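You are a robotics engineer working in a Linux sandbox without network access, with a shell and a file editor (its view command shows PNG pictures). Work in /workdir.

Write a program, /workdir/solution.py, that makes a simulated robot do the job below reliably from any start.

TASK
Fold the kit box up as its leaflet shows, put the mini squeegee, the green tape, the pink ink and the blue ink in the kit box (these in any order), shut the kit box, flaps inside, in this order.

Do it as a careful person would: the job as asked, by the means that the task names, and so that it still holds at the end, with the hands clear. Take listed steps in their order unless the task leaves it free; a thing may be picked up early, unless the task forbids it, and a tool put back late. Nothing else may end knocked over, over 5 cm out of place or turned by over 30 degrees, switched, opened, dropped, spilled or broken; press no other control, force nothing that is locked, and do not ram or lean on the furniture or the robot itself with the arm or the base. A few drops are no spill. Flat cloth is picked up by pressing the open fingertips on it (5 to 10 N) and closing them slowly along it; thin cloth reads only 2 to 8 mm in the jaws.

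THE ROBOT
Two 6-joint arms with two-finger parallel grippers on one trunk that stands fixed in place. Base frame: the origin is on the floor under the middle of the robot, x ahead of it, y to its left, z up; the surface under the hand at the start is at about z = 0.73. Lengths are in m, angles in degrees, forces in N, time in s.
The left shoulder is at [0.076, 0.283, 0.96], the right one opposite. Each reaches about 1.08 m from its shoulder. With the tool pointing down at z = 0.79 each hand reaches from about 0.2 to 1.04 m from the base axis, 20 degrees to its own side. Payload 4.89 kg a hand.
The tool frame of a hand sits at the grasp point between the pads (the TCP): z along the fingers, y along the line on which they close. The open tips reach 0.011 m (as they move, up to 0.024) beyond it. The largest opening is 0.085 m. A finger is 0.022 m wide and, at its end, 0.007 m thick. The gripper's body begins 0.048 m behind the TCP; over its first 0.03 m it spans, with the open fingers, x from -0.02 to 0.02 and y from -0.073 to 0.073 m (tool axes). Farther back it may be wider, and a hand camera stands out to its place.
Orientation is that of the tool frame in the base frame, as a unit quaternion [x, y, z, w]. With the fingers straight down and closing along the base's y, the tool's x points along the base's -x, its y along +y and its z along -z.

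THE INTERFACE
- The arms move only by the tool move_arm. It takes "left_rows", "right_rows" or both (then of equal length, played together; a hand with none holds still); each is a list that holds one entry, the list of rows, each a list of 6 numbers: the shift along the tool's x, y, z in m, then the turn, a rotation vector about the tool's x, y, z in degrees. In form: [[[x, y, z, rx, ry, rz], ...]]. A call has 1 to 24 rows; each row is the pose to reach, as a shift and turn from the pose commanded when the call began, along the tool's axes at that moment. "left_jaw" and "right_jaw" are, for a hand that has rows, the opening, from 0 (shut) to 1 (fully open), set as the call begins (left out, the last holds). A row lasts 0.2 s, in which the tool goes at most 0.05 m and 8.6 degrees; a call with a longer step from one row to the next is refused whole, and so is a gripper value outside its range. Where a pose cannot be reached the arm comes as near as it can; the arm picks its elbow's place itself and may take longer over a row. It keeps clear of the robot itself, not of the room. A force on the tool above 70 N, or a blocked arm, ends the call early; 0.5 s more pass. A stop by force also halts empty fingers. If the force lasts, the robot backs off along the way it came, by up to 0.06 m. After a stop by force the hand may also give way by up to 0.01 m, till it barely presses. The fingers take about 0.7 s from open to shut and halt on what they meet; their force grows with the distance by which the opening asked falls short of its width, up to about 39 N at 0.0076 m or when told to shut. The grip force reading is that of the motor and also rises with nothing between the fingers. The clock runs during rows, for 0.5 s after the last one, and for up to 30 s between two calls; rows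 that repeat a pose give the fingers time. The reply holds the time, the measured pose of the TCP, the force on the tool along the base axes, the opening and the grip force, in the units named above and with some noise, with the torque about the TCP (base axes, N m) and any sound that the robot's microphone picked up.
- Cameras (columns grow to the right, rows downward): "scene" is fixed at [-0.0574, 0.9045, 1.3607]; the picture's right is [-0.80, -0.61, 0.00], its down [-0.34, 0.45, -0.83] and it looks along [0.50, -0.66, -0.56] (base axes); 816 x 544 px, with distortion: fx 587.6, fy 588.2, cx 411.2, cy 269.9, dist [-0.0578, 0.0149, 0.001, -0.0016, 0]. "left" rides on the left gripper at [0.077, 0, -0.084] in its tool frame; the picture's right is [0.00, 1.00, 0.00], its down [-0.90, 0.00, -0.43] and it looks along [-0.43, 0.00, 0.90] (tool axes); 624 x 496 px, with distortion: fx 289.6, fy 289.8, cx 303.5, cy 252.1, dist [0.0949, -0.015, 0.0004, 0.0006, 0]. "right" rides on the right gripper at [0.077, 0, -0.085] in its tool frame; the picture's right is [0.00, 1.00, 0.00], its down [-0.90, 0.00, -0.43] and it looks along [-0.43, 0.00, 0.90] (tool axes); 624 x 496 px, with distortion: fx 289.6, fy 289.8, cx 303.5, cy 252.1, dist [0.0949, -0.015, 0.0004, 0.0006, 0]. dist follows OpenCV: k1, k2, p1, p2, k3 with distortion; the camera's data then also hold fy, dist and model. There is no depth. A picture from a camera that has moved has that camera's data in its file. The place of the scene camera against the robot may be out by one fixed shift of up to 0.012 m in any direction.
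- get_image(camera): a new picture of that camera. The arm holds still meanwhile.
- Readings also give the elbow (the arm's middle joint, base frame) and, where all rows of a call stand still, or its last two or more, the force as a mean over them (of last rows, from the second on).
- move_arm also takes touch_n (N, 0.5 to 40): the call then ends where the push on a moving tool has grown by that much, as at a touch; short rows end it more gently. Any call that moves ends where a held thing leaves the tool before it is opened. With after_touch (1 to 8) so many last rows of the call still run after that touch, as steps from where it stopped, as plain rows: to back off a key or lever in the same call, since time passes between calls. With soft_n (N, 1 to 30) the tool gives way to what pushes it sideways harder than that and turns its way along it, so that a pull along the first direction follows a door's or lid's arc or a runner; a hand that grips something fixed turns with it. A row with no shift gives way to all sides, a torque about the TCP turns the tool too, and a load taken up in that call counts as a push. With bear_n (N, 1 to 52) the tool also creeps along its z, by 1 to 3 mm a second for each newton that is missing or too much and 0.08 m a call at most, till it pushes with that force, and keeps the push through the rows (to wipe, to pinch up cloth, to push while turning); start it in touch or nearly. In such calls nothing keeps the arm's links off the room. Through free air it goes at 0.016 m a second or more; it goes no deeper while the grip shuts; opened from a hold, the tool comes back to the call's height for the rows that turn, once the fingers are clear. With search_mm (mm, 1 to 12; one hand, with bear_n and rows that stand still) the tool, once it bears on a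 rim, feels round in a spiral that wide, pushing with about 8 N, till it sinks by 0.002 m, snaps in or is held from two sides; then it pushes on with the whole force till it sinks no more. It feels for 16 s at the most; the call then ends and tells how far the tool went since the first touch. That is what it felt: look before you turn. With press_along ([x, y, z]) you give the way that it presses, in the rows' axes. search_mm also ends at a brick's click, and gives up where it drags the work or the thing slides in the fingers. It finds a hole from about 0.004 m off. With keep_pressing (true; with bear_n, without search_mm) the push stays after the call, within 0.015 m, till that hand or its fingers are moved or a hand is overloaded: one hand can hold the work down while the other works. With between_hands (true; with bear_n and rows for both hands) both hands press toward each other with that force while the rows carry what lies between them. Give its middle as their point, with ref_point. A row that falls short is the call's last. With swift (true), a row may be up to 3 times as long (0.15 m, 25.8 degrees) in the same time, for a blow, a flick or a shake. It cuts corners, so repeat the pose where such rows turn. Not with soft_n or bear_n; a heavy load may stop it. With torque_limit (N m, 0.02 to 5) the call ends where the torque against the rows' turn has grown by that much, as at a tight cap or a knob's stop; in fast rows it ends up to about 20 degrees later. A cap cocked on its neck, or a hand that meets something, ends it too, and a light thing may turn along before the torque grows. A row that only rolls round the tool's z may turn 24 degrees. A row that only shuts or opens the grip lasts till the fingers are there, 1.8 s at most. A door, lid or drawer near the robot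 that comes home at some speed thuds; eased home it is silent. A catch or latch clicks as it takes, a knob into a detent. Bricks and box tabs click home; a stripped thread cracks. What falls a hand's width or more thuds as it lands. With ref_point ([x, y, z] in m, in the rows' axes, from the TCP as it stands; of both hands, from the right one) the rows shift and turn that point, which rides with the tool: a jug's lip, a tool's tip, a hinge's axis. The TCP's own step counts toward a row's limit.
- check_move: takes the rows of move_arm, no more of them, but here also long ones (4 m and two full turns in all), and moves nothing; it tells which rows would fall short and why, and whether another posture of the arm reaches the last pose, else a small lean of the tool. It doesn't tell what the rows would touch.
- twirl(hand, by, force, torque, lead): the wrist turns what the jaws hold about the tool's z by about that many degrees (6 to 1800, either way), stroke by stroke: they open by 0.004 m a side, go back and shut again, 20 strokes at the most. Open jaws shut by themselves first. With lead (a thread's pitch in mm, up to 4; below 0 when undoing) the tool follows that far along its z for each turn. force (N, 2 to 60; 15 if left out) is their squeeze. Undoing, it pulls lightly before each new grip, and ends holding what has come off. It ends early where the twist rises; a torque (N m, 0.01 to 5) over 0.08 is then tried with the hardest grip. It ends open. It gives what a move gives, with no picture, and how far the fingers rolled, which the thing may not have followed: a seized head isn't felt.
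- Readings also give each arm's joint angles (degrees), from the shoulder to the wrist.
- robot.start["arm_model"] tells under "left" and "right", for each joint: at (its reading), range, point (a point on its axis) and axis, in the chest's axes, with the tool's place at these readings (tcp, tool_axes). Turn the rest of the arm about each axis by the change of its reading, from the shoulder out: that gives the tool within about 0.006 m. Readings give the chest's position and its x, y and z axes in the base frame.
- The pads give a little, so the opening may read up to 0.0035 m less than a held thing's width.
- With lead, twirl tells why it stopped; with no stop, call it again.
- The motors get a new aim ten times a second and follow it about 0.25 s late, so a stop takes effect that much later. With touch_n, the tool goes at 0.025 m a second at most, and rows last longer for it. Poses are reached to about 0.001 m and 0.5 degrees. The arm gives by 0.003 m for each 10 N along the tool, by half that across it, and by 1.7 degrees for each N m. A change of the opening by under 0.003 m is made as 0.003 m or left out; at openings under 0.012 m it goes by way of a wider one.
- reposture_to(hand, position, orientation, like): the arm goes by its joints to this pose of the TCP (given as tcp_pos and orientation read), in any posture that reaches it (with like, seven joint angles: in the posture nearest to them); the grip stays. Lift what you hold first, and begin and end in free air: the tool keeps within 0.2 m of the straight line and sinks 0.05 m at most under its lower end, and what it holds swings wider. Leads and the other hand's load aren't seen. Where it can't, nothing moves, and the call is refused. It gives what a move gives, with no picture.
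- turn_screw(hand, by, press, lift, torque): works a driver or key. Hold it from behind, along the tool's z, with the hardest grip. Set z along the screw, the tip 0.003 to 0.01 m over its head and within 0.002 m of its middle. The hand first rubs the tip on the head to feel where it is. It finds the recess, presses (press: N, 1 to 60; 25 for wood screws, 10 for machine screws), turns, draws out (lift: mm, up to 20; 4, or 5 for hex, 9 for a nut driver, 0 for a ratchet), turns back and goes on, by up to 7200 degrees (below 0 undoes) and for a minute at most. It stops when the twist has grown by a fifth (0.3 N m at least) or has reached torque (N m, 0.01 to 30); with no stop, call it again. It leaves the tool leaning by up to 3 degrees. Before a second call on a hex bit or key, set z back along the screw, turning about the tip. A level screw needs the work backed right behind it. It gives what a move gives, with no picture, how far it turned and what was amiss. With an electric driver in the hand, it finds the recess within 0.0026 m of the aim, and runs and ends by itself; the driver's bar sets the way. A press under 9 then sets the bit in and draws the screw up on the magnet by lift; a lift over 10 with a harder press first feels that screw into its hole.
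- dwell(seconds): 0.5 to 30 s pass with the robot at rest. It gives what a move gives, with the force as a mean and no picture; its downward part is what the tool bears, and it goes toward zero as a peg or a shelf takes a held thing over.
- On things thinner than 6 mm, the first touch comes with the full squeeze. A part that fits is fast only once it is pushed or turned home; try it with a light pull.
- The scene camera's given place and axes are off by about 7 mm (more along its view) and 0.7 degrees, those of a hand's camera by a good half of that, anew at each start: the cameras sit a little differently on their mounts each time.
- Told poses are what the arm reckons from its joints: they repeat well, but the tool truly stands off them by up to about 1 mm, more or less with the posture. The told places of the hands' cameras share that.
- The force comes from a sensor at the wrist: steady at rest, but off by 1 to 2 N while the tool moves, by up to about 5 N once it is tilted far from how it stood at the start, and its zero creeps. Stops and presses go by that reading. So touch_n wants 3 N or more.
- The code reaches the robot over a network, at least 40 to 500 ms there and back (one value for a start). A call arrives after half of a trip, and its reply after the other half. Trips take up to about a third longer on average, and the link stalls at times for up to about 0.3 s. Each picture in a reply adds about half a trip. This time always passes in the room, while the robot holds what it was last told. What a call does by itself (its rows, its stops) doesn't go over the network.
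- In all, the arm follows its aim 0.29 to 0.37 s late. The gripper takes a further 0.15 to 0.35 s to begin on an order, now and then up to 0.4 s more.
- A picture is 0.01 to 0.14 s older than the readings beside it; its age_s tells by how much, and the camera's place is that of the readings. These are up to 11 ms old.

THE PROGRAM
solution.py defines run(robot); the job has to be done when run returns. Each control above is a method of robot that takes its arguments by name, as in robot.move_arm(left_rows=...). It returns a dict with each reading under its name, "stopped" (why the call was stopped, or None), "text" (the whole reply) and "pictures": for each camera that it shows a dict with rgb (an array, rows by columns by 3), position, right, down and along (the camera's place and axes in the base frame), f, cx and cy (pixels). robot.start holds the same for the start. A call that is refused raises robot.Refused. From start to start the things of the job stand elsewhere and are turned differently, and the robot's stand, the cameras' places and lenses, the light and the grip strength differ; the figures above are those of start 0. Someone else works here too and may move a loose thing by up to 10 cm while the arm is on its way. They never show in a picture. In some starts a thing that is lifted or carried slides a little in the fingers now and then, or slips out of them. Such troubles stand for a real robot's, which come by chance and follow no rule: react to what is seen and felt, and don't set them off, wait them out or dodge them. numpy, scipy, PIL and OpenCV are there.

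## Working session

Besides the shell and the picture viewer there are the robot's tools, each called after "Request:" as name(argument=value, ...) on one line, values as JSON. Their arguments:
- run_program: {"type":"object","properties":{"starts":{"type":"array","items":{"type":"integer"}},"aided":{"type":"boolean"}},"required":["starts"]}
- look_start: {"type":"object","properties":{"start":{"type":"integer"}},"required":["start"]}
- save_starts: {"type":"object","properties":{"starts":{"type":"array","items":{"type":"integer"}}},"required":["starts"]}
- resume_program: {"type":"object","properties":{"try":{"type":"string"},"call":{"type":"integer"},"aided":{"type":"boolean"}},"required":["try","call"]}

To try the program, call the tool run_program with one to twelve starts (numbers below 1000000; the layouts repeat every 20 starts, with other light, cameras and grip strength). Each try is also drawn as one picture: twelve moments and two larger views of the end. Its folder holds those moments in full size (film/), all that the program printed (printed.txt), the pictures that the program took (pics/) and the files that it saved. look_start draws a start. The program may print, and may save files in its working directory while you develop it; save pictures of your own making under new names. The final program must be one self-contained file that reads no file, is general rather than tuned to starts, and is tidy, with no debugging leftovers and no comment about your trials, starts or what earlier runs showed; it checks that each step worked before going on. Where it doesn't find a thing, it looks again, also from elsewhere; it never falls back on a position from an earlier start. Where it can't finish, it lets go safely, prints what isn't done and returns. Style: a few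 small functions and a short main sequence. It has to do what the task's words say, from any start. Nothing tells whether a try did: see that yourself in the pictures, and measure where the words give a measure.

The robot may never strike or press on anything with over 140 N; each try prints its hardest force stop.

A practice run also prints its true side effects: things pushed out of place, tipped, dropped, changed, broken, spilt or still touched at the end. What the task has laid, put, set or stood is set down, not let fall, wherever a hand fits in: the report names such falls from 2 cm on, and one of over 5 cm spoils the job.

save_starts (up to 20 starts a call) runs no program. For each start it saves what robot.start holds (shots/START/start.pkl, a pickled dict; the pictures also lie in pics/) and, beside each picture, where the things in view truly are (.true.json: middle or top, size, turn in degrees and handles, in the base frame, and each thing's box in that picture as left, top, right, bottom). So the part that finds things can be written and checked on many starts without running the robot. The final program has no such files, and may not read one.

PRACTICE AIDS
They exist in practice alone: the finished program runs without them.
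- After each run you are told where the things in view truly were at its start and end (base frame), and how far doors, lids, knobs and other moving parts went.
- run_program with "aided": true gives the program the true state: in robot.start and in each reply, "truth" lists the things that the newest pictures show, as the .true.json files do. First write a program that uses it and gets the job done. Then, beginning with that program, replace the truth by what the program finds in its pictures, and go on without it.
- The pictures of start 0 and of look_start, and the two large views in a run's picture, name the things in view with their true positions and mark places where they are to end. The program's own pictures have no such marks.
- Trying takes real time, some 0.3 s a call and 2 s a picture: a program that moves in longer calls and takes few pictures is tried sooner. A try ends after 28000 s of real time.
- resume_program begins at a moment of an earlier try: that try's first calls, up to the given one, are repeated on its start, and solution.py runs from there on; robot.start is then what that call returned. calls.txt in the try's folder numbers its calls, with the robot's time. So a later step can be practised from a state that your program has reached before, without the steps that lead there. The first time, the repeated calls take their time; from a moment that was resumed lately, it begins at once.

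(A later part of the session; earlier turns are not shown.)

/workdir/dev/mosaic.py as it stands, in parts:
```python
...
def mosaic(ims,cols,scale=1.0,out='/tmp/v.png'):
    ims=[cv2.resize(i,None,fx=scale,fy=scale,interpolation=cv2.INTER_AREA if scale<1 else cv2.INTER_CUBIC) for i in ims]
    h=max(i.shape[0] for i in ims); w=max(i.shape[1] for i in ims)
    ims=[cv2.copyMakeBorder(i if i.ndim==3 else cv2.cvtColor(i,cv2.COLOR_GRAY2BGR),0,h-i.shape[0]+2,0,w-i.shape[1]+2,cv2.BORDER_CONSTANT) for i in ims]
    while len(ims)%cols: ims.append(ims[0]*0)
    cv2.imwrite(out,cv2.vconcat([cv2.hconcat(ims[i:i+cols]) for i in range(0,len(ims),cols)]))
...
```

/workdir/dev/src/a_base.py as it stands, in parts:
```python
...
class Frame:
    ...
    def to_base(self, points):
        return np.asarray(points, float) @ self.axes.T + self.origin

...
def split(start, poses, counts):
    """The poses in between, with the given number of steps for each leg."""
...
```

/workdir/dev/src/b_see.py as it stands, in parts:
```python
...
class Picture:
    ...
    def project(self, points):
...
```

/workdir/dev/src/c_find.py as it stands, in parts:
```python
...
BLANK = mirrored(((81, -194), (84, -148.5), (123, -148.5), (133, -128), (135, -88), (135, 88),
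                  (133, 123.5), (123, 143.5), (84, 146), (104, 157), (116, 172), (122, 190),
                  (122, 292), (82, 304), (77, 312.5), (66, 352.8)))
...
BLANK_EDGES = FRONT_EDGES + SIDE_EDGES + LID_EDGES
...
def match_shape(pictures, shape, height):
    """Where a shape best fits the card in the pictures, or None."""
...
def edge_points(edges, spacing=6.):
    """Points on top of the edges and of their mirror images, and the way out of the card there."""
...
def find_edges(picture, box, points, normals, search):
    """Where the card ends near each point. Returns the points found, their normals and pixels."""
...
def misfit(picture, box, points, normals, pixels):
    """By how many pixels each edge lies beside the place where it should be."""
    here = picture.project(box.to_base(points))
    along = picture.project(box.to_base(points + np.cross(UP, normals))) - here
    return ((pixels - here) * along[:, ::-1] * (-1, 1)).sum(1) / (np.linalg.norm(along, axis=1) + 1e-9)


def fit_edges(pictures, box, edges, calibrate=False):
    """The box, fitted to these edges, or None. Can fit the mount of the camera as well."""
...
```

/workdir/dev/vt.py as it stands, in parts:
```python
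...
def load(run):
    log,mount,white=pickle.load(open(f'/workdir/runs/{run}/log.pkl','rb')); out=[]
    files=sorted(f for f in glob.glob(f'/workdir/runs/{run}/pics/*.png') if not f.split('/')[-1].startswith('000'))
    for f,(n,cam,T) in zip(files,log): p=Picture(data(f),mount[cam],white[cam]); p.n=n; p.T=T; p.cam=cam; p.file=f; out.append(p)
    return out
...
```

Request:
resume_program(try="048_start26", call=280, aided=true)

```text
start 26: the program ran to its end; ended at 721 s after 86 calls; force stops 0; side effects: none; picture: runs/049_start26/film.png
truly, at the start (base frame, m): kit box middle [0.483, 0.152, 0.731], turned -12.0 degrees; mini squeegee middle [0.351, -0.18, 0.739], turned 89.0 degrees; kit box inside top [0.483, 0.153, 0.733], turned -12.0 degrees; green tape middle [0.308, -0.063, 0.739], turned -10.0 degrees; pink ink middle [0.57, -0.193, 0.744], turned -43.0 degrees; blue ink middle [0.384, -0.081, 0.744], turned -11.0 degrees; kit box right back ear middle [0.615, 0.242, 0.731], turned to 0.0 degrees (shut 90.0, open 0.0); box leaflet middle [0.806, 0.105, 0.863], turned -93.0 degrees; kit box right side middle [0.591, 0.129, 0.731], turned to 0.0 degrees (shut 90.0, open 0.0); letter i block middle [0.555, -0.35, 0.742], turned -110.0 degrees; kit box back wall middle [0.507, 0.265, 0.731], turned to -0.0 degrees (shut 90.0, open 0.0); kit box right lid wing middle [0.628, 0.356, 0.731], turned to 0.0 degrees (shut 90.0, open 0.0); kit box lid middle [0.529, 0.373, 0.731], turned to 0.0 degrees (shut 90.0, open 0.0); kit box right front ear middle [0.567, 0.014, 0.731], turned to -0.0 degrees (shut 90.0, open 0.0); letter p block middle [0.445, -0.355, 0.742], turned -78.0 degrees; kit box front wall middle [0.459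, 0.038, 0.731], turned to -0.0 degrees (shut 90.0, open 0.0)
truly, at the end (base frame, m): kit box middle [0.397, 0.026, 0.731], turned 0.0 degrees; mini squeegee middle [0.422, 0.002, 0.742], turned 90.0 degrees; kit box inside top [0.397, 0.028, 0.733], turned 0.0 degrees; green tape middle [0.374, 0.072, 0.742], turned 35.0 degrees; pink ink middle [0.437, 0.072, 0.747], turned 31.0 degrees; blue ink middle [0.356, 0.001, 0.747], turned 19.0 degrees; kit box lid middle [0.397, 0.033, 0.776], turned to 94.6 degrees (shut 90.0, open 0.0); kit box left lid wing middle [0.316, 0.031, 0.757], turned to 92.8 degrees (shut 90.0, open 0.0); kit box back wall middle [0.398, 0.118, 0.756], turned to 87.5 degrees (shut 90.0, open 0.0); kit box wall top middle [0.397, -0.063, 0.78], turned to 84.9 degrees (shut 90.0, open 0.0); kit box left side middle [0.311, 0.026, 0.756], turned to 90.1 degrees (shut 90.0, open 0.0); kit box left back ear middle [0.338, 0.115, 0.755], turned to 89.4 degrees (shut 90.0, open 0.0); kit box right lid wing middle [0.479, 0.03, 0.757], turned to 90.1 degrees (shut 90.0, open 0.0); kit box right side middle [0.484, 0.026, 0.756], turned to 90.5 degrees (shut 90.0, open 0.0); kit box right back ear middle [0.457, 0.114, 0.755], turned to 89.5 degrees (shut 90.0, open 0.0); kit box lid flap middle [0.397, -0.054, 0.753], turned to 84.8 degrees (shut 90.0, open 0.0)
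truly, parts that move: kit box right back ear turns from 90 (shut) to 0 (open) degrees: 0 at the start, 0 to 94.7 on the way, 89.5 at the end; kit box right side turns from 90 (shut) to 0 (open) degrees: 0 at the start, 0 to 90.6 on the way, 90.5 at the end; kit box back wall turns from 90 (shut) to 0 (open) degrees: -0 at the start, -0.2 to 90.5 on the way, 87.5 at the end; kit box right lid wing turns from 90 (shut) to 0 (open) degrees: 0 at the start, 0 to 93.6 on the way, 90.1 at the end; kit box lid turns from 90 (shut) to 0 (open) degrees: 0 at the start, -1.2 to 94.7 on the way, 94.6 at the end; kit box right front ear turns from 90 (shut) to 0 (open) degrees: -0 at the start, -0 to 90.9 on the way, 89.6 at the end; kit box front wall turns from 90 (shut) to 0 (open) degrees: -0 at the start, -0 to 90.6 on the way, 89.4 at the end; kit box lid flap turns from 90 (shut) to 0 (open) degrees: 55.3 at the start, 55.1 to 106.5 on the way, 84.8 at the end
#282 m F1 [396,24,-0.2] err(-0.7,0.3) LS90 RS91 LFE90 RFE90 FW89 WT85 IW94 LW93 RW90 FL55
 pick green tape (434,-149,0) True w51.5
 set (372,72,270)
#297 m F2 [396,24,-0.2] err(-0.8,0.4) LBE94 RBE95 BW37
 pick pink ink (571,-193,0) True w49.7
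 set (436,72,270)
#312 m F2 [396,24,-0.2] err(-0.5,-0.9) 
 pick mini squeegee (349,-180,90) True w49.9
 set (420,0,270)
#327 m F2 [396,24,-0.2] err(-0.6,-0.7) 
 pick blue ink (512,-141,0) True w49.9
 set (356,-1,270)
#342 m F2 [396,24,-0.2] err(-0.7,-0.8) 
#346 m F2 [396,24,-0.2] err(-0.6,-1.1) 
#364 m F7 [397,25,-0.2] err(-0.2,-0.8) LID95 FL85
#366 end F1 [397,25,-0.2] err(-0.2,-0.8) LS90 RS90 LFE90 RFE90 LBE89 RBE90 FW89 WT85 IW94 BW88 LID95 LW93 RW90 FL85
```

View /workdir/runs/049_start26/film.png

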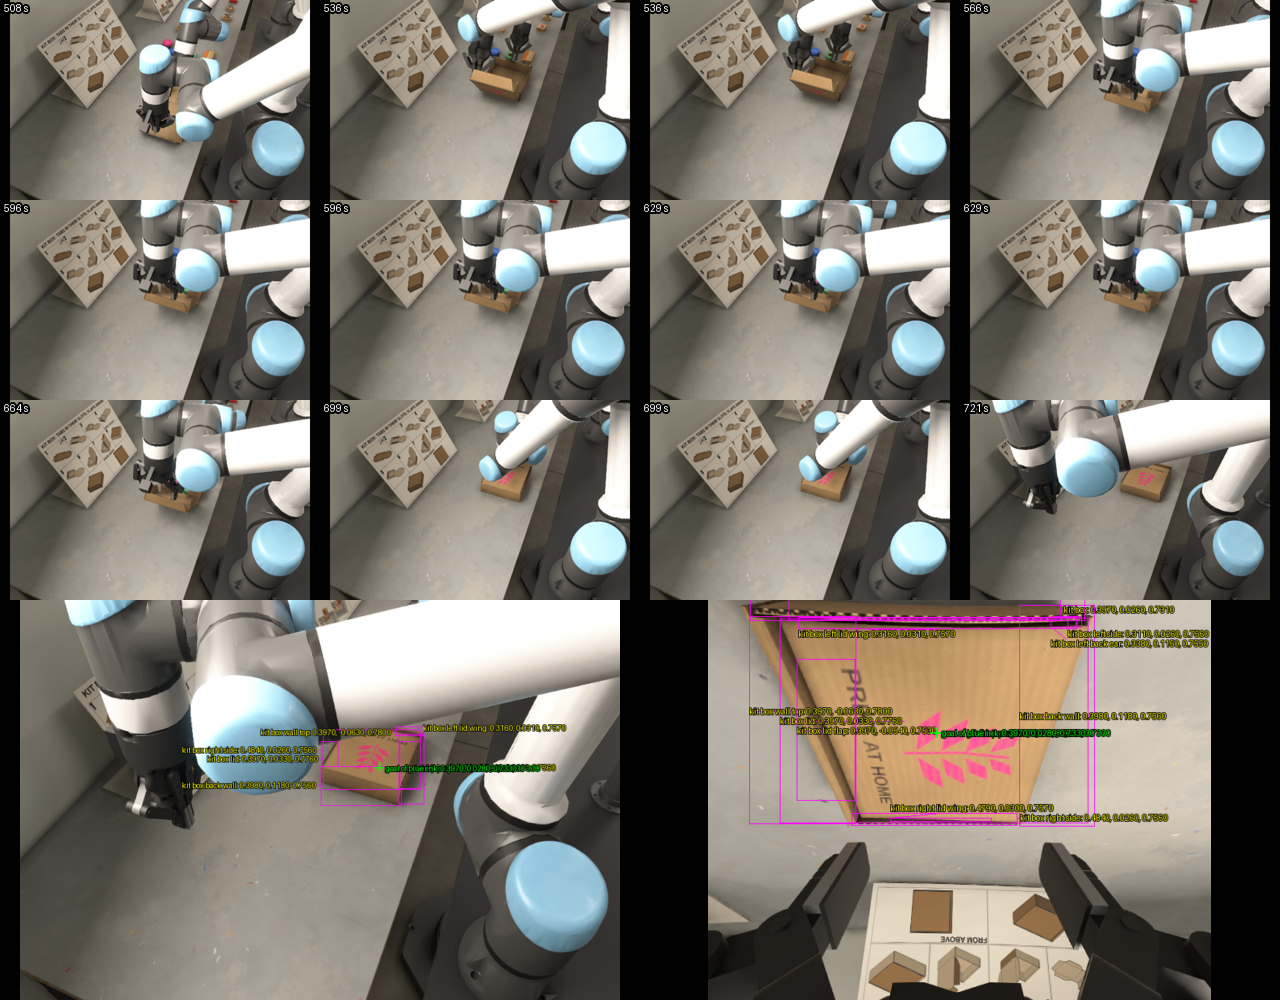

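```bash
cd /workdir; ls dev/*.png /tmp/*.png 2>/dev/null | head -20; python3 - <<'EOF'
import cv2,numpy as np,json,glob
im=cv2.imread('/workdir/runs/042_start0/pics/009_right.png')
a=cv2.resize(cv2.rotate(im[280:496,190:470],cv2.ROTATE_180),None,fx=3,fy=3,interpolation=cv2.INTER_CUBIC)
im=cv2.imread('/workdir/runs/049_start26/pics/000_scene.png') if glob.glob('/workdir/runs/049_start26/pics/000_scene.png') else None
im=cv2.imread('/workdir/runs/047_start26/film/08_'+glob.glob('/workdir/runs/047_start26/film/08_*')[0].split('08_')[-1]); print(im.shape)
b=cv2.resize(im[20:310,80:380],None,fx=2.6,fy=2.6,interpolation=cv2.INTER_CUBIC)
import sys; sys.path.insert(0,'dev'); from mosaic import mosaic; mosaic([a,b],2)
EOF
```

```text
/tmp/layouts.png
/tmp/m0.png
/tmp/m1.png
/tmp/o0.png
/tmp/o1.png
/tmp/o2.png
/tmp/v.png
(400, 640, 3)
```

View /tmp/v.png

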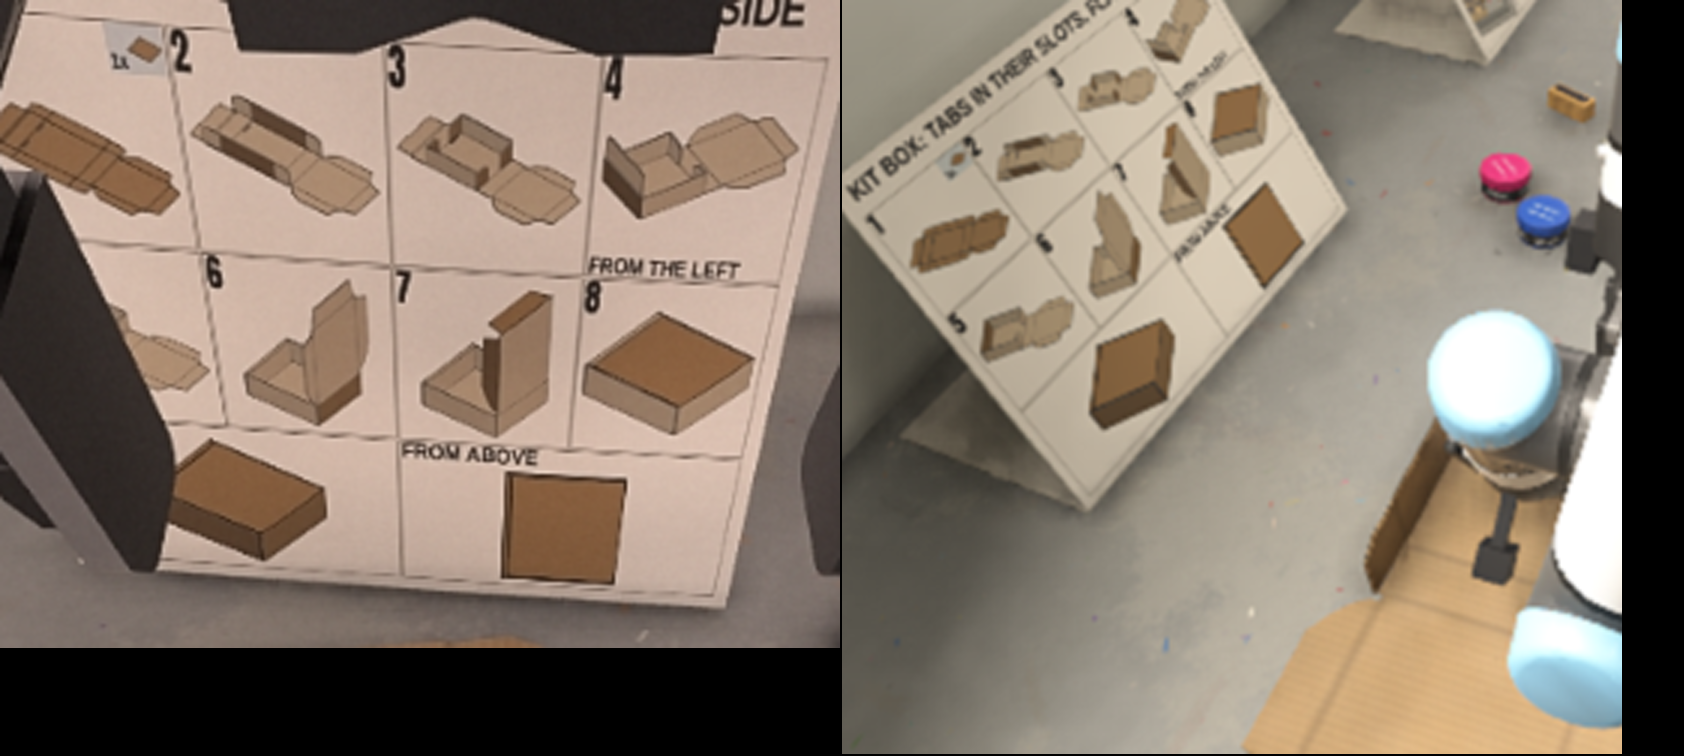

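```bash
cd /workdir/dev; python3 - <<'EOF'
from vt import *
# refine the wing's end edge from flat views
X=[];Y=[]
for run in ('047_start26','043_start32'):
  P=load(run)[:5]; b=fit_edges(P,match_shape(P,BLANK,3),BLANK_EDGES)
  for p in P:
    pts,n=edge_points((((118, 293.2), (87, 302.5),3),),3); f=find_edges(p,b,pts,n,4)
    if len(f[0]):
        r=misfit(p,b,*f)/misfit(p,b,f[0],f[1],p.project(b.to_base(f[0]+f[1]))); q=f[0]+r[:,None]*f[1]; X+=list(abs(q[:,0])); Y+=list(q[:,1])
c=np.polyfit(X,Y,1); print(np.polyval(c,[118,87]),np.std(np.polyval(c,X)-Y),len(X))
EOF
```

```text
[292.53 304.55] 0.4023042164397599 116
```

```bash
cd /workdir/dev/src; wc -l *.py; cat a_base.py b_see.py
```

```text
  214 a_base.py
   89 b_see.py
  191 c_find.py
  200 d_fold.py
   34 dev_aided.py
  198 e_move.py
  124 f_main.py
   14 run_dbg.py
 1064 total
"""Fold the kit box, put the four things in and shut it.

Lengths are in mm and angles in degrees. The box frame has its origin on the table under
the middle of the box floor, y toward the lid and z up.
"""
import re
from collections import namedtuple

import cv2
import numpy as np
from scipy.optimize import least_squares
from scipy.spatial.transform import Rotation

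HANDS = ('left', 'right')
UP = np.array([0., 0., 1.])
TIP = 23.7                      # how far the shut fingertips reach beyond the TCP
HALF = 11.                      # half the width of a finger
CAMERA = (77., 0., -85.)        # place of a hand's camera, in the tool's axes
TABLE_Z = 730.                  # height of the table top
CARD = 3.                       # thickness of the card
SIDE_X, END_Y = 86.5, 91.7      # creases round the box floor
RIM = 51.1                      # height of the rolled front wall
FRONT_SPOT = (385., 160.)       # where both arms have room to fold the walls
LID_SPOT = (395., 20.)          # where both arms have room to work on the lid


class Failed(Exception):
    """A step did not work."""


# ---------------------------------------------------------------- geometry

def vec(*values):
    return np.array(values, float)


def sin(angle):
    return np.sin(np.radians(angle))


def cos(angle):
    return np.cos(np.radians(angle))


def turned(axis, angle):
    return Rotation.from_rotvec(np.multiply(axis, angle), degrees=True).as_matrix()


def tool(heading, lean_x=0., lean_y=0.):
    """Fingers down and the camera toward heading, then the wrist leant toward +x and +y."""
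    upright = turned(UP, heading) @ np.diag([1., -1., -1.])
    return turned(vec(-lean_y, lean_x, 0), 1.) @ upright


def finger_reach(opening):
    """How far the fingertips reach beyond the TCP at this opening."""
    return np.interp(opening, [0, 21, 42, 64, 85], [TIP, 24, 22, 18, 11])


class Frame:
    """A place and a turn on the table."""

    def __init__(self, x, y, yaw=0.):
        self.origin, self.yaw, self.axes = vec(x, y, TABLE_Z), yaw, turned(UP, yaw)

    def toward(self, other, share):
        x, y, _ = self.origin + share * (other.origin - self.origin)
        return Frame(x, y, self.yaw + share * (other.yaw - self.yaw))

    def near(self, other, distance, angle=360.):
        return np.linalg.norm(self.origin - other.origin) < distance and abs(self.yaw - other.yaw) < angle

    def to_base(self, points):
        return np.asarray(points, float) @ self.axes.T + self.origin

    def to_local(self, points):
        return (np.asarray(points, float) - self.origin) @ self.axes

    def pose(self, point, axes, spot=(0, 0, TIP)):
        """The TCP pose that puts a spot of the hand (tool axes) at a point of this frame."""
        return self.to_base(point - axes @ np.asarray(spot, float)), self.axes @ axes


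TABLE = Frame(0, 0)


# ---------------------------------------------------------------- the arms

def split(start, poses, counts):
    """The poses in between, with the given number of steps for each leg."""
    steps = []
    for (p0, r0), (p1, r1), count in zip([start] + poses, poses, counts):
        twist = Rotation.from_matrix(r0.T @ r1).as_rotvec(degrees=True)
        steps += [(p0 + (p1 - p0) * k / count, r0 @ turned(twist, k / count))
                  for k in range(1, count + 1)]
    return steps


def the_safe_way_round(start, poses):
    """The same path, with a pose added halfway where the wrist might turn toward its stop."""
    path = [start]
    for pose in poses:
        headings = [np.degrees(np.arctan2(axes[1, 0], axes[0, 0])) % 360 for _, axes in (path[-1], pose)]
        if np.ptp(headings) > 140:
            path.append(((path[-1][0] + pose[0]) / 2, tool(np.mean(headings))))
        path.append(pose)
    return path[1:]


def gap(one, other):
    """Distance and angle between two poses."""
    return (np.linalg.norm(one[0] - other[0]),
            np.degrees(Rotation.from_matrix(one[1].T @ other[1]).magnitude()))


def row(start, pose):
    shift = start[1].T @ (pose[0] - start[0]) / 1000
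    twist = Rotation.from_matrix(start[1].T @ pose[1]).as_rotvec(degrees=True)
    return [float(value) for value in (*shift, *twist)]


class Rig:
    """The robot, moved by poses in the base frame."""

    def __init__(self, robot):
        self.robot, self.reading, self.clicks = robot, robot.start, 0
        self.aim = {hand: self.pose(hand) for hand in HANDS}
        self.mount, self.white = {hand: np.zeros(6) for hand in HANDS}, {}
        self.box = None

    def pose(self, hand):
        return (1000 * vec(*self.reading[hand + '_tcp_pos']),
                Rotation.from_quat(self.reading[hand + '_orientation']).as_matrix())

    def spot(self, hand, spot=(0, 0, TIP)):
        position, axes = self.pose(hand)
        return position + axes @ np.asarray(spot, float)

    def force(self, hand):
        return vec(*self.reading[hand + '_wrist_force'])

    def opening(self, hand):
        return 1000 * self.reading[hand + '_grip_width']

    def wait(self, seconds):
        self.reading = self.robot.dwell(seconds=seconds)

    def play(self, steps, options):
        """One call of the arms. Returns how many of the steps are done."""
        rows = {hand + '_rows': [[row(self.aim[hand], pose) for pose in poses]]
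                for hand, poses in steps.items()}
        self.reading = self.robot.move_arm(**rows, **options)
        text = self.reading['text']
        self.clicks += sum(heard.count('click') for heard in re.findall('heard:.*', text))
        cut_short = self.reading['stopped'] or 'out of reach' in text
        for hand, poses in steps.items():
            self.aim[hand] = self.pose(hand) if cut_short else poses[-1]
            if 'bear_n' in options and not cut_short:
                position, axes = poses[-1]
                self.aim[hand] = vec(*position[:2], self.pose(hand)[0][2]), axes
        if 'out of reach' in text:
            raise Failed('a hand cannot reach its place')
        stop = re.search(r'stopped in row (\d+)', text)
        return int(stop.group(1)) - 1 if stop else len(poses)

    def move_both(self, paths, step=45., turn=8., laden=False, **options):
        """Follow the paths. Returns whether a touch, or the loss of a load, ended them."""
        for _ in range(40):
            legs = [[gap(*leg) for leg in zip([self.aim[hand]] + poses, poses)]
                    for hand, poses in paths.items()]
            counts = np.ceil((np.array(legs) / (step, turn)).max(axis=(0, 2)) + 1e-6).astype(int)
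            paths = {hand: split(self.aim[hand], poses, counts) for hand, poses in paths.items()}
            done = self.play({hand: poses[:24] for hand, poses in paths.items()}, options)
            why = self.reading['stopped']
            if why and 'left the tool' not in why:
                if 'touch_n' in options and 'limit' not in why:
                    return True
                raise Failed('a hand was stopped: ' + why)
            if why and laden:
                return True
            if done >= counts.sum():
                return False
            paths = {hand: poses[done:] for hand, poses in paths.items()}
        raise Failed('a move keeps being stopped')

    def move(self, hand, poses, opening=None, **options):
        if opening is not None:
            options[hand + '_jaw'] = opening / 85
        return self.move_both({hand: list(poses)}, **options)

    def travel(self, hand, poses, opening=None):
        """A move that ends at rest in free air, where the aim is matched to the reading."""
        self.move(hand, the_safe_way_round(self.aim[hand], poses) + [poses[-1]] * 2, opening)
        self.aim[hand] = self.pose(hand)

    def reaches(self, hand, poses):
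        rows = {hand + '_rows': [[row(self.aim[hand], pose) for pose in poses]]}
        return 'every row is in reach' in self.robot.check_move(**rows)['text']

    def grip(self, hand, opening):
        self.move(hand, [self.aim[hand]] * 4, opening)

    def press(self, hand, force, poses=None, **options):
        """Bear straight down, and go on doing so until this hand moves again."""
        down = [float(value) for value in self.aim[hand][1].T @ -UP]
        self.move(hand, poses or [self.aim[hand]] * 3, bear_n=force, keep_pressing=True,
                  press_along=down, **options)

    def rise(self, hand, height, opening=None):
        """Go straight up until the fingertips are that high over the table."""
        position, axes = self.aim[hand]
        lift = max(0., TABLE_Z + height - self.spot(hand)[2])
        self.travel(hand, [(position + lift * UP, axes)], opening)



# ---------------------------------------------------------------- pictures

CELL = 2.                       # size of a cell in a map of the table
MAP_X, MAP_Y = np.meshgrid(np.arange(150., 810., CELL), np.arange(-520., 740., CELL), indexing='ij')


def map_cells(points):
    """Columns and rows in the map, of points in the base frame."""
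    return (np.asarray(points)[..., 1::-1] - (MAP_Y[0, 0], MAP_X[0, 0])) / CELL


def draw(shapes, margin=0.):
    """A map of polygons in the base frame, grown by a margin."""
    mask = np.zeros(MAP_X.shape, np.uint8)
    for shape in shapes:
        cv2.fillPoly(mask, [np.int32(map_cells(shape) * 16)], 1, shift=4)
    return room(mask) <= margin


def room(mask):
    """How far each cell of a map is from the mask."""
    return CELL * cv2.distanceTransform(np.uint8(mask == 0), cv2.DIST_L2, 5)


def read_map(values, points):
    columns, rows = np.int32(np.round(map_cells(points))).T
    return values[np.clip(rows, 0, values.shape[0] - 1), np.clip(columns, 0, values.shape[1] - 1)]


class Picture:
    """A picture of a hand camera. A mount is a shift and a turn of the camera, in its own axes."""

    def __init__(self, data, mount, white):
        self.position = 1000 * vec(*data['position'])
        self.axes = np.array([data['right'], data['down'], data['along']], float)
        self.focal, self.centre = vec(data['f'], data['fy']), vec(data['cx'], data['cy'])
        self.lens, self.mount = data['dist'], mount
        self.rgb = np.asarray(data['rgb'], np.float32) / np.float32(white)

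    def eye(self):
        return self.position + self.mount[:3] @ self.axes

    def project(self, points):
        seen = (points - self.eye()) @ self.axes.T @ turned(self.mount[3:], 1.)
        depth = np.maximum(seen[..., 2], 1.)
        x, y = np.clip(seen[..., 0] / depth, -2, 2), np.clip(seen[..., 1] / depth, -2, 2)
        k1, k2, p1, p2, k3 = self.lens
        rr = x * x + y * y
        spread = np.minimum(rr, 2.5)
        gain = 1 + spread * (k1 + spread * (k2 + spread * k3))
        return self.centre + self.focal * np.stack([x * gain + 2 * p1 * x * y + p2 * (rr + 2 * x * x),
                                                    y * gain + 2 * p2 * x * y + p1 * (rr + 2 * y * y)], -1)

    def at(self, points):
        """The colours in front of a grid of points; black outside the picture."""
        return cv2.remap(self.rgb, np.float32(self.project(points)), None, cv2.INTER_LINEAR)

    def from_above(self, height=0.):
        """A map of the colours, true to scale at that height over the table."""
        return self.at(np.stack([MAP_X, MAP_Y, np.full_like(MAP_X, TABLE_Z + height)], -1))


def tint(rgb):
    """How much browner than the table a colour is: about 0.18 for card."""
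    return (rgb[..., 0] - rgb[..., 2]) / (rgb[..., 0] + rgb[..., 2] + .05)


def brown(rgb):
    """Red less blue: about 0.35 for card in the light, and near 0 for the table, floor or hand."""
    return rgb[..., 0] - rgb[..., 2]


def table_colour(data):
    """The colour of the table in a picture that shows much of it."""
    rgb = np.float32(data['rgb'][:300]).reshape(-1, 3)
    rgb = rgb[rgb.max(1) > .6 * np.median(rgb.max(1))]
    tints = tint(rgb)
    return np.median(rgb[np.abs(tints - np.percentile(tints, 25)) < .03], 0)


def look(rig, hand, poses):
    """Take a picture, with the jaws open, at the end of this path."""
    rig.travel(hand, poses, opening=85)
    data = rig.robot.get_image(camera=hand)['pictures'][hand]
    if hand not in rig.white:
        rig.white[hand] = table_colour(data)
    return Picture(data, rig.mount[hand], rig.white[hand])
```

```bash
cd /workdir/dev/src; cat c_find.py
```

```text
# ---------------------------------------------------------------- finding the box

def mirrored(half):
    half = np.array([(x, y, 0) for x, y in half], float)
    return np.vstack([half, half[::-1] * (-1, 1, 1)])


BLANK = mirrored(((81, -194), (84, -148.5), (123, -148.5), (133, -128), (135, -88), (135, 88),
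                  (133, 123.5), (123, 143.5), (84, 146), (104, 157), (116, 172), (122, 190),
                  (122, 292), (82, 304), (77, 312.5), (66, 352.8)))
TRAY = mirrored(((89, -93), (89, 90)))
# Straight stretches of the outline on the side x > 0: start, end and height.
FRONT_EDGES = (((0, -193), (26, -193), CARD), ((32, -195.8), (62, -195.8), CARD),
               ((81.2, -189), (83.7, -153), CARD))
SIDE_EDGES = (((93, -148.6), (119, -148.6), CARD), ((133, -124), (133, -94), CARD),
              ((134.8, -84), (134.8, 84), CARD), ((133, 94), (133, 120), CARD))
LID_EDGES = (((122, 195), (122, 287), CARD), ((75.8, 317), (67.2, 348.5), CARD),
             ((62, 352.8), (0, 352.8), CARD))
BLANK_EDGES = FRONT_EDGES + SIDE_EDGES + LID_EDGES
WALL_EDGES = (((0, -93.4), (78, -93.4), 50.5), ((88, -80), (88, 80), 50))


def match_shape(pictures, shape, height):
    """Where a shape best fits the card in the pictures, or None."""
    maps = [picture.from_above(height)[::2, ::2] for picture in pictures]
    card = np.clip(sum(np.clip((tint(rgb) - .1) * 20, -1, 1) * (rgb.max(-1) > .4) for rgb in maps), -1, 1)
    half = int(np.abs(shape).max() / (2 * CELL)) + 15
    card = cv2.copyMakeBorder(np.float32(card), *[half] * 4, cv2.BORDER_CONSTANT)
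    best, found = .5, None
    for yaw in range(-44, 45, 2):
        corners = (shape @ turned(UP, yaw).T)[:, 1::-1] / (2 * CELL) + half
        inside = cv2.fillPoly(np.zeros((2 * half + 1,) * 2, np.float32), [np.int32(corners * 16)], 1, shift=4)
        template = 2 * inside - cv2.dilate(inside, np.ones((11, 11)))
        scores = cv2.matchTemplate(card, template, cv2.TM_CCORR) / np.abs(template).sum()
        peak = np.unravel_index(scores.argmax(), scores.shape)
        if scores[peak] > best:
            best, found = scores[peak], Frame(MAP_X[::2, ::2][peak], MAP_Y[::2, ::2][peak], yaw)
    return found


def edge_points(edges, spacing=6.):
    """Points on top of the edges and of their mirror images, and the way out of the card there."""
    points, normals = [], []
    for start, end, height in edges:
        along = vec(*end) - start
        length = np.linalg.norm(along)
        for point in np.linspace(start, end, int(length / spacing) + 1):
            for side in (1, -1):
                points.append((side * point[0], point[1], height))
                normals.append((side * along[1] / length, -along[0] / length, 0))
    return np.array(points), np.array(normals)


def find_edges(picture, box, points, normals, search):
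    """Where the card ends near each point. Returns the points found, their normals and pixels."""
    facing = ((box.to_local(picture.eye()) - points) * normals).sum(1) > 0
    points = np.where(facing[:, None], points * (1, 1, .06), points)
    offsets = np.arange(-search - 6, search + 4.01, .25)
    lines = points[:, None] + offsets[:, None] * normals[:, None]
    colours = np.mean([picture.at(box.to_base(lines + aside * np.cross(UP, normals)[:, None]))
                       for aside in range(-3, 4)], 0)
    profile = brown(colours)
    inner, outer = profile[:, :12].mean(1), profile[:, -6:].mean(1)
    card = profile > (outer + np.where(points[:, 2] > CARD, .3, .5) * (inner - outer))[:, None]
    ends = offsets[-1] + .125 - .25 * card[:, ::-1].argmax(1)
    good = ((inner > .12) & (outer < .4 * inner) & (outer > -.1) & (np.abs(ends) < search + 1)
            & (colours[:, -6:].max(-1).min(1) > .3))
    pixels = picture.project(box.to_base(points + ends[:, None] * normals))
    return points[good], normals[good], pixels[good]


def misfit(picture, box, points, normals, pixels):
    """By how many pixels each edge lies beside the place where it should be."""
    here = picture.project(box.to_base(points))
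    along = picture.project(box.to_base(points + np.cross(UP, normals))) - here
    return ((pixels - here) * along[:, ::-1] * (-1, 1)).sum(1) / (np.linalg.norm(along, axis=1) + 1e-9)


def fit_edges(pictures, box, edges, calibrate=False):
    """The box, fitted to these edges, or None. Can fit the mount of the camera as well."""
    points, normals = edge_points(edges)
    mount, splay = pictures[0].mount, 0.

    def residuals(values):
        if calibrate:
            mount[:] = values[4:]
        errors = [misfit(picture, Frame(*values[:3]), p + values[3] * n * (1, 0, 0) * (p[:, 2:] > CARD), n, pixels)
                  for picture, (p, n, pixels) in zip(pictures, found)]
        return np.concatenate(errors + [values[3:] / (4, 4, 4, 4, .5, .5, .5)[:len(values) - 3]])

    for search in (12, 6, 4, 4):
        found = [find_edges(picture, box, points, normals, search) for picture in pictures]
        if (np.abs(np.vstack([edge[1] for edge in found])[:, :2]) > .8).sum(0).min() < 8:
            return None
        start = np.r_[box.origin[:2], box.yaw, splay, mount if calibrate else []]
        values = least_squares(residuals, start, loss='soft_l1', f_scale=.4).x
        box, splay = Frame(*values[:3]), values[3]
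    box.dbg=(splay,np.median(np.abs(residuals(values))),sum(len(e[0]) for e in found))
    return box if np.median(np.abs(residuals(values))) < 1 else None


def shows_card(picture, box, start, end):
    """Whether card is seen along this line of the box frame."""
    colours = picture.at(box.to_base(np.linspace(start, end, 20))[None])[0]
    colours = colours[colours.max(1) > .25]
    return len(colours) < 4 or np.mean((tint(colours) > .11) & (brown(colours) > .12)) > .3


# ---------------------------------------------------------------- finding the things

# Hue and least saturation of the coloured part, its size, its height and the depth of its side;
# then the size of the whole thing, the height of the fingertips on it and its place in the box.
Thing = namedtuple('Thing', 'hue saturation patch height side size grip place')
THINGS = {
    'green tape': Thing(140, .2, (52, 52), 19, 19, (52, 52), 5, (-24, 48)),
    'pink ink': Thing(330, .2, (50, 50), 28, 10, (50, 50), 16, (40, 48)),
    'mini squeegee': Thing(22, .62, (80, 18), 12, 0, (80, 50), 4, (24, -24)),
    'blue ink': Thing(222, .25, (50, 50), 28, 10, (50, 50), 16, (-40, -25)),
}


def is_round(thing):
    return thing.size[0] == thing.size[1]


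def footprint(thing, frame, height=0.):
    length, width = thing.size
    if is_round(thing):
        return frame.to_base([(width / 2 * cos(a), width / 2 * sin(a), height) for a in range(0, 360, 20)])
    return frame.to_base(mirrored(((length / 2, -width / 2), (length / 2, width / 2))) + height * UP)


def find_thing(picture, thing):
    """Where the thing lies, by the patch of its colour that has the right size, or None."""
    rgb = picture.from_above(thing.height)
    hue, saturation, value = cv2.split(cv2.cvtColor(rgb, cv2.COLOR_RGB2HSV))
    mask = ((np.abs((hue - thing.hue + 180) % 360 - 180) < 22) & (saturation > thing.saturation)
            & (saturation * value > .2))
    mask = cv2.morphologyEx(np.uint8(mask), cv2.MORPH_CLOSE if is_round(thing) else cv2.MORPH_OPEN, np.ones((3, 3)))
    best, found = 12., None
    for contour in cv2.findContours(mask, cv2.RETR_EXTERNAL, cv2.CHAIN_APPROX_NONE)[0]:
        corners = cv2.boxPoints(cv2.minAreaRect(contour))[:, ::-1] * CELL + (MAP_X[0, 0], MAP_Y[0, 0])
        across, along = sorted(np.diff(corners[:3], axis=0), key=np.linalg.norm)
        error = np.abs(np.linalg.norm([along, across], axis=1) + CELL - thing.patch).max()
        if error < best:
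            eye, middle = picture.eye(), corners.mean(0)
            middle += (middle - eye[:2]) * thing.side / 2 / (eye[2] - TABLE_Z)
            best, found = error, Frame(*middle, np.degrees(np.arctan2(along[1], along[0])))
    return found if found is None or is_round(thing) else with_handle(picture, thing, found)


def with_handle(picture, thing, blade):
    """The whole squeegee, from its blade: the wooden handle lies on one side of it."""
    def wood(side):
        points = [[(x, side * y, 18) for x in range(-35, 36, 5)] for y in range(13, 40, 3)]
        return np.minimum(brown(picture.at(blade.to_base(points))), .4).mean()

    shift = max((1, -1), key=wood) * (thing.size[1] - thing.patch[1]) / 2
    return Frame(*blade.to_base((0, shift, 0))[:2], blade.yaw)


def open_table(picture, known, box):
    """Map of the plain table round the box, counting the known things in with it."""
    rgb = cv2.blur(picture.from_above(), (2, 2))
    light = rgb.mean(-1)
    rough = cv2.morphologyEx(light, cv2.MORPH_GRADIENT, np.ones((3, 3)))
    plain = known | (np.ptp(rgb, axis=-1) < .15 * light) & (light > .5) & (rough < .13 * light)
    _, labels, stats, _ = cv2.connectedComponentsWithStats(np.uint8(~plain))
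    specks = stats[:, [cv2.CC_STAT_WIDTH, cv2.CC_STAT_HEIGHT]].max(1) * CELL < 22
    labels = cv2.connectedComponents(np.uint8(room(~plain & ~specks[labels]) > 9))[1]
    return room(labels == read_map(labels, box.origin)) <= 9


class Survey:
    """What lies where on the table."""

    def __init__(self, pictures, box):
        self.things, known = {}, [box.to_base(BLANK)]
        for name, thing in THINGS.items():
            seen = [(picture, frame) for picture in pictures if (frame := find_thing(picture, thing))]
            if seen:
                self.things[name] = min(seen, key=lambda s: np.linalg.norm(s[0].eye() - s[1].origin))[1]
                known.append(footprint(thing, self.things[name]))
        self.clutter = ~np.any([open_table(picture, draw(known, 14), box) for picture in pictures], 0)
        self.tall = (room(room(~self.clutter) > 45) < 50) & (MAP_X > 500)
        self.clutter |= draw([box.to_base(TRAY)], 16) & ~draw([box.to_base(TRAY * .92)])

    def obstacles(self, but):
        return self.clutter | draw([footprint(THINGS[name], frame) for name, frame in self.things.items() if name != but])
```

```bash
cd /workdir/dev/src; cat d_fold.py
```

```text
# ---------------------------------------------------------------- folding

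def hold_down(rig, hand, box, y, lean):
    """Pin the card to the table with both fingertips, the wrist leaning out of the way."""
    axes, spot = tool(90, 0, lean), (HALF * np.sign(lean), 0, 22)
    rig.travel(hand, [box.pose((0, y, 110), axes, spot)], opening=42)
    rig.move(hand, [box.pose((0, y, 9), axes, spot)])
    rig.press(hand, 45)
    if abs(box.to_local(rig.spot(hand, spot))[2] - CARD) > 5:
        raise Failed('the card is not where it was to be held')


def edge_finger(box, crease, outward, axes):
    """Poses of the finger's leading edge, by distance out from a crease and by height."""
    crease, outward = vec(*crease, 0), vec(*outward, 0)
    spot = (-HALF * np.sign(axes[:, 0] @ outward), 0, TIP)
    lean = np.degrees(np.arcsin(abs(axes[2, 1])))
    corner = 3 * sin(lean) + 4 * (1 - cos(lean))
    return lambda out, up: box.pose(crease + out * outward + (up + corner) * UP, axes, spot)


def pry_up(rig, hand, at, width, push, angle):
    """Push on the edge of a flat panel and carry it upward by friction."""
    rig.travel(hand, [at(width + 7, 90)], opening=0)
    rig.move(hand, [at(width + 7, 6), at(width + 7, -.5)])
    rig.move(hand, [at(width - push, -.5)] * 2, step=3)
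    rig.move(hand, [at(width * cos(a) - push, (width - 3) * sin(a)) for a in range(4, angle + 1, 4)])


def fold_panel(rig, hand, at, width, angle):
    """Pry a flat panel up, get under it and hold it at an angle until the crease has set."""
    pry_up(rig, hand, at, width, 9, 32)
    rig.move(hand, [at(width + 5, 20), at(width + 5, 2)])
    rig.move(hand, [at((width - 5) * cos(a) - 2, max(2, (width - 2.5) * sin(a) - 8))
                    for a in range(10, 61, 5)])
    reach = .79 * width
    arc = [at(reach * cos(a) + 1.5 * sin(a), 1.5 + reach * sin(a) - 1.5 * cos(a))
           for a in (40, 55, *range(70, angle, 10), angle)]
    rig.move(hand, arc[2:])
    rig.wait(5)
    rig.move(hand, arc[-2::-1] + [at(reach, 100)])


def fold_side(rig, box, side):
    axes = tool(180, 0, -20)
    rig.travel('right', [box.pose((100 * side, -130, 110), axes)])
    fold_panel(rig, 'right', edge_finger(box, (SIDE_X * side, -5), (side, 0), axes), 48.5, 150)
    rig.move('right', [box.pose((100 * side, -130, 110), axes)])


def fold_wing(rig, box, side):
    axes = tool(180, 0, -22)
    rig.travel('right', [box.pose((100 * side, 80, 100), axes)])
    fold_panel(rig, 'right', edge_finger(box, (82 * side, 215), (side, 0), axes), 40, 165)
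    rig.move('right', [box.pose((100 * side, 80, 100), axes)])


def fold_flap(rig, box):
    """The flap is only bent square: left springy, it is what keeps the lid shut."""
    fold_panel(rig, 'left', edge_finger(box, (0, 312.5), (0, 1), tool(90)), 40, 100)


def fold_ear(rig, box, side, end, wall_angle):
    """Sweep an ear round its upright crease, well past square."""
    normal, flat = vec(side * sin(wall_angle), 0, 0), vec(0, end, 0)
    crease = vec(side * (SIDE_X + 12 * cos(wall_angle)), end * 88.2, 0)

    def at(angle, height=12, clear=11.5):
        along = flat * cos(angle) - normal * sin(angle)
        outside = normal * cos(angle) + flat * sin(angle)
        return box.pose(crease + 38 * along + clear * outside + height * UP, tool(180, 0, -10))

    rig.travel('right', [at(0, 92, 30)], opening=0)
    rig.move('right', [at(0, 12, 30)] + [at(a) for a in (*range(0, 155, 15), 155)])
    rig.wait(4)
    rig.move('right', [at(145), at(135), at(135, 92)])


def crease_front(rig, box):
    """Crease the inner wall far over, then the front wall square."""
    axes = tool(270)
    at = edge_finger(box, (0, -143), (0, -1), axes)
    pry_up(rig, 'right', at, 50, 6, 44)
    rig.move('right', [at(*p) for p in ((20, 38), (12, 38), (5, 36), (-5, 33), (-15, 29),
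                                        (-25, 23), (-32, 19))], step=6)
    rig.wait(4)
    rig.move('right', [at(0, 40), at(20, 70)])
    at = edge_finger(box, (0, -END_Y), (0, -1), axes)
    pry_up(rig, 'right', at, 56.4, 7, 44)
    rig.move('right', [at(20, 35), at(10, 35), at(0, 35)])
    rig.wait(4)
    rig.move('right', [at(40, 33), at(60, 110)])


def straddle(box, y, z, opening, lean=0.):
    """The right hand astride the front wall, by the place of its outer fingertip."""
    middle = (-30, y + opening / 2 * cos(lean), z + opening / 2 * sin(lean))
    return box.pose(middle, tool(180, 0, -lean), (0, 0, finger_reach(opening)))


def roll_front(rig, box):
    """One finger stands the front wall up while the other turns the inner wall over the ears."""
    rig.travel('right', [straddle(box, -200, 110, 85), straddle(box, -170, 80, 85, 40)], opening=85)
    rig.move('right', [straddle(box, -140, 38, 85, 40)])
    rig.move('right', [straddle(box, -93, 42, 85, 40)], step=8)
    for opening in (74, 63, 52, 42, 32):
        rig.move('right', [straddle(box, -93, 42, opening, 40)], opening)
    for z, lean in ((42, 25), (40, 10), (36, 0), (28, 0), (20, 0), (12, 0)):
        rig.move('right', [straddle(box, -93, z, 32, lean)], step=4, turn=4)
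    for opening in (24, 18, 13, 9):
        rig.move('right', [straddle(box, -93, 12, opening)] * 2, opening)
    rig.grip('right', 0)


def seat_tabs(rig, box):
    """While the right hand squeezes the roll, the left pushes its tabs down into their slots."""
    axes = tool(90, 22, 0)
    rig.rise('left', 110)
    rig.travel('left', [box.pose((62, 0, 100), axes), box.pose((62, -86, 70), axes)], opening=0)
    for z in range(52, 24, -3):
        rig.move('left', [box.pose((62, -86, z), axes)] * 2, step=4)
        if rig.force('left')[2] > 53:
            break
    for opening in (11, 0):
        rig.grip('right', opening)
    rig.move('left', [box.pose((62, -86, 75), axes), box.pose((62, 40, 120), axes)])


# ---------------------------------------------------------------- the lid

def rim_pose(box, lean, z=RIM):
    """The right fingertip on top of the front wall, overhanging its inner face."""
    return box.pose((0, -END_Y, z), tool(270, 0, -lean), (5.5, 0, TIP))


def hold_rim(rig, box):
    rig.travel('right', [rim_pose(box, 35, 110)], opening=0)
    rig.move('right', [rim_pose(box, 35, RIM + 5)])
    rig.press('right', 25)


def rock_on_rim(rig, box, lean):
    spot, axes = vec(5.5, 0, TIP), rim_pose(box, lean)[1]
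    position, now = rig.aim['right']
    rig.press('right', 25, [(position + (now - axes) @ spot, axes)], turn=4)


def lid_finger(box, y, z, lean=0.):
    return box.pose((0, y, z), tool(90, 0, lean), (-HALF, 0, TIP))


def behind_lid(box, angles):
    """The left finger against the far edge of the lid, as lid and back wall rise together."""
    return [lid_finger(box, END_Y + 222 * cos(a), 222 * sin(a) - 25) for a in angles]


def on_lid(box, angle, reach=120.):
    """The left finger on the outside of the lid; angle is 90 upright and 180 shut."""
    return lid_finger(box, END_Y + reach * cos(angle) + 1.5 * sin(angle),
                      49.4 + reach * sin(angle) - 1.5 * cos(angle), np.clip((angle - 110) / 2, 0, 20))


def lift_lid(rig, box):
    """Take the far wing and lift the lid off the table, so that a finger gets behind it."""
    def at(angle, above=0.):
        along, across, up = (vec(0, cos(angle + a), sin(angle + a)) for a in (0, 90, 65))
        return box.pose(vec(82, END_Y, 1.5) + 151 * along + 12 * across + above * up, tool(90, 0, 25 - angle))

    rig.travel('left', [at(0, 80)], opening=42)
    rig.move('left', [at(0)])
    rig.grip('left', 0)
    rig.move('left', [at(a) for a in range(5, 56, 5)])
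    rig.wait(3)
    rig.move('left', [at(a) for a in (45, 35, 28)])
    rig.grip('left', 42)
    rig.move('left', [at(28, 80), lid_finger(box, 300, 240), lid_finger(box, 360, 220)])


def raise_back_wall(rig, box):
    rig.travel('left', [lid_finger(box, 360, 40)], opening=0)
    rig.move('left', behind_lid(box, (15, 20, 25, 30, 35, 40, 50, 60, 70, 80, 90, 96)))
    rig.wait(4)
    rig.move('left', behind_lid(box, (80, 70, 60, 50, 40)) + [lid_finger(box, 340, 120)])


def shut_lid(rig, box):
    """The left finger brings the lid down; the right one holds the box and steers the flap in."""
    rig.travel('left', [lid_finger(box, 340, 90)], opening=0)
    rig.move('left', behind_lid(box, (30, 40, 50, 60, 70, 80, 90, 96)))
    rig.move('left', [on_lid(box, 105, 149), on_lid(box, 112, 135)]
             + [on_lid(box, a) for a in (120, 130, 140, 150, 155)], step=15)
    rock_on_rim(rig, box, 22)
    rock_on_rim(rig, box, 12)
    rig.move('left', [on_lid(box, a) for a in (160, 164, 168, 171)], step=4)
    rock_on_rim(rig, box, 30)
    rig.move('left', [on_lid(box, a) for a in (175, 179.5)], step=4)
    rig.wait(3)
    rig.rise('left', 150)
```

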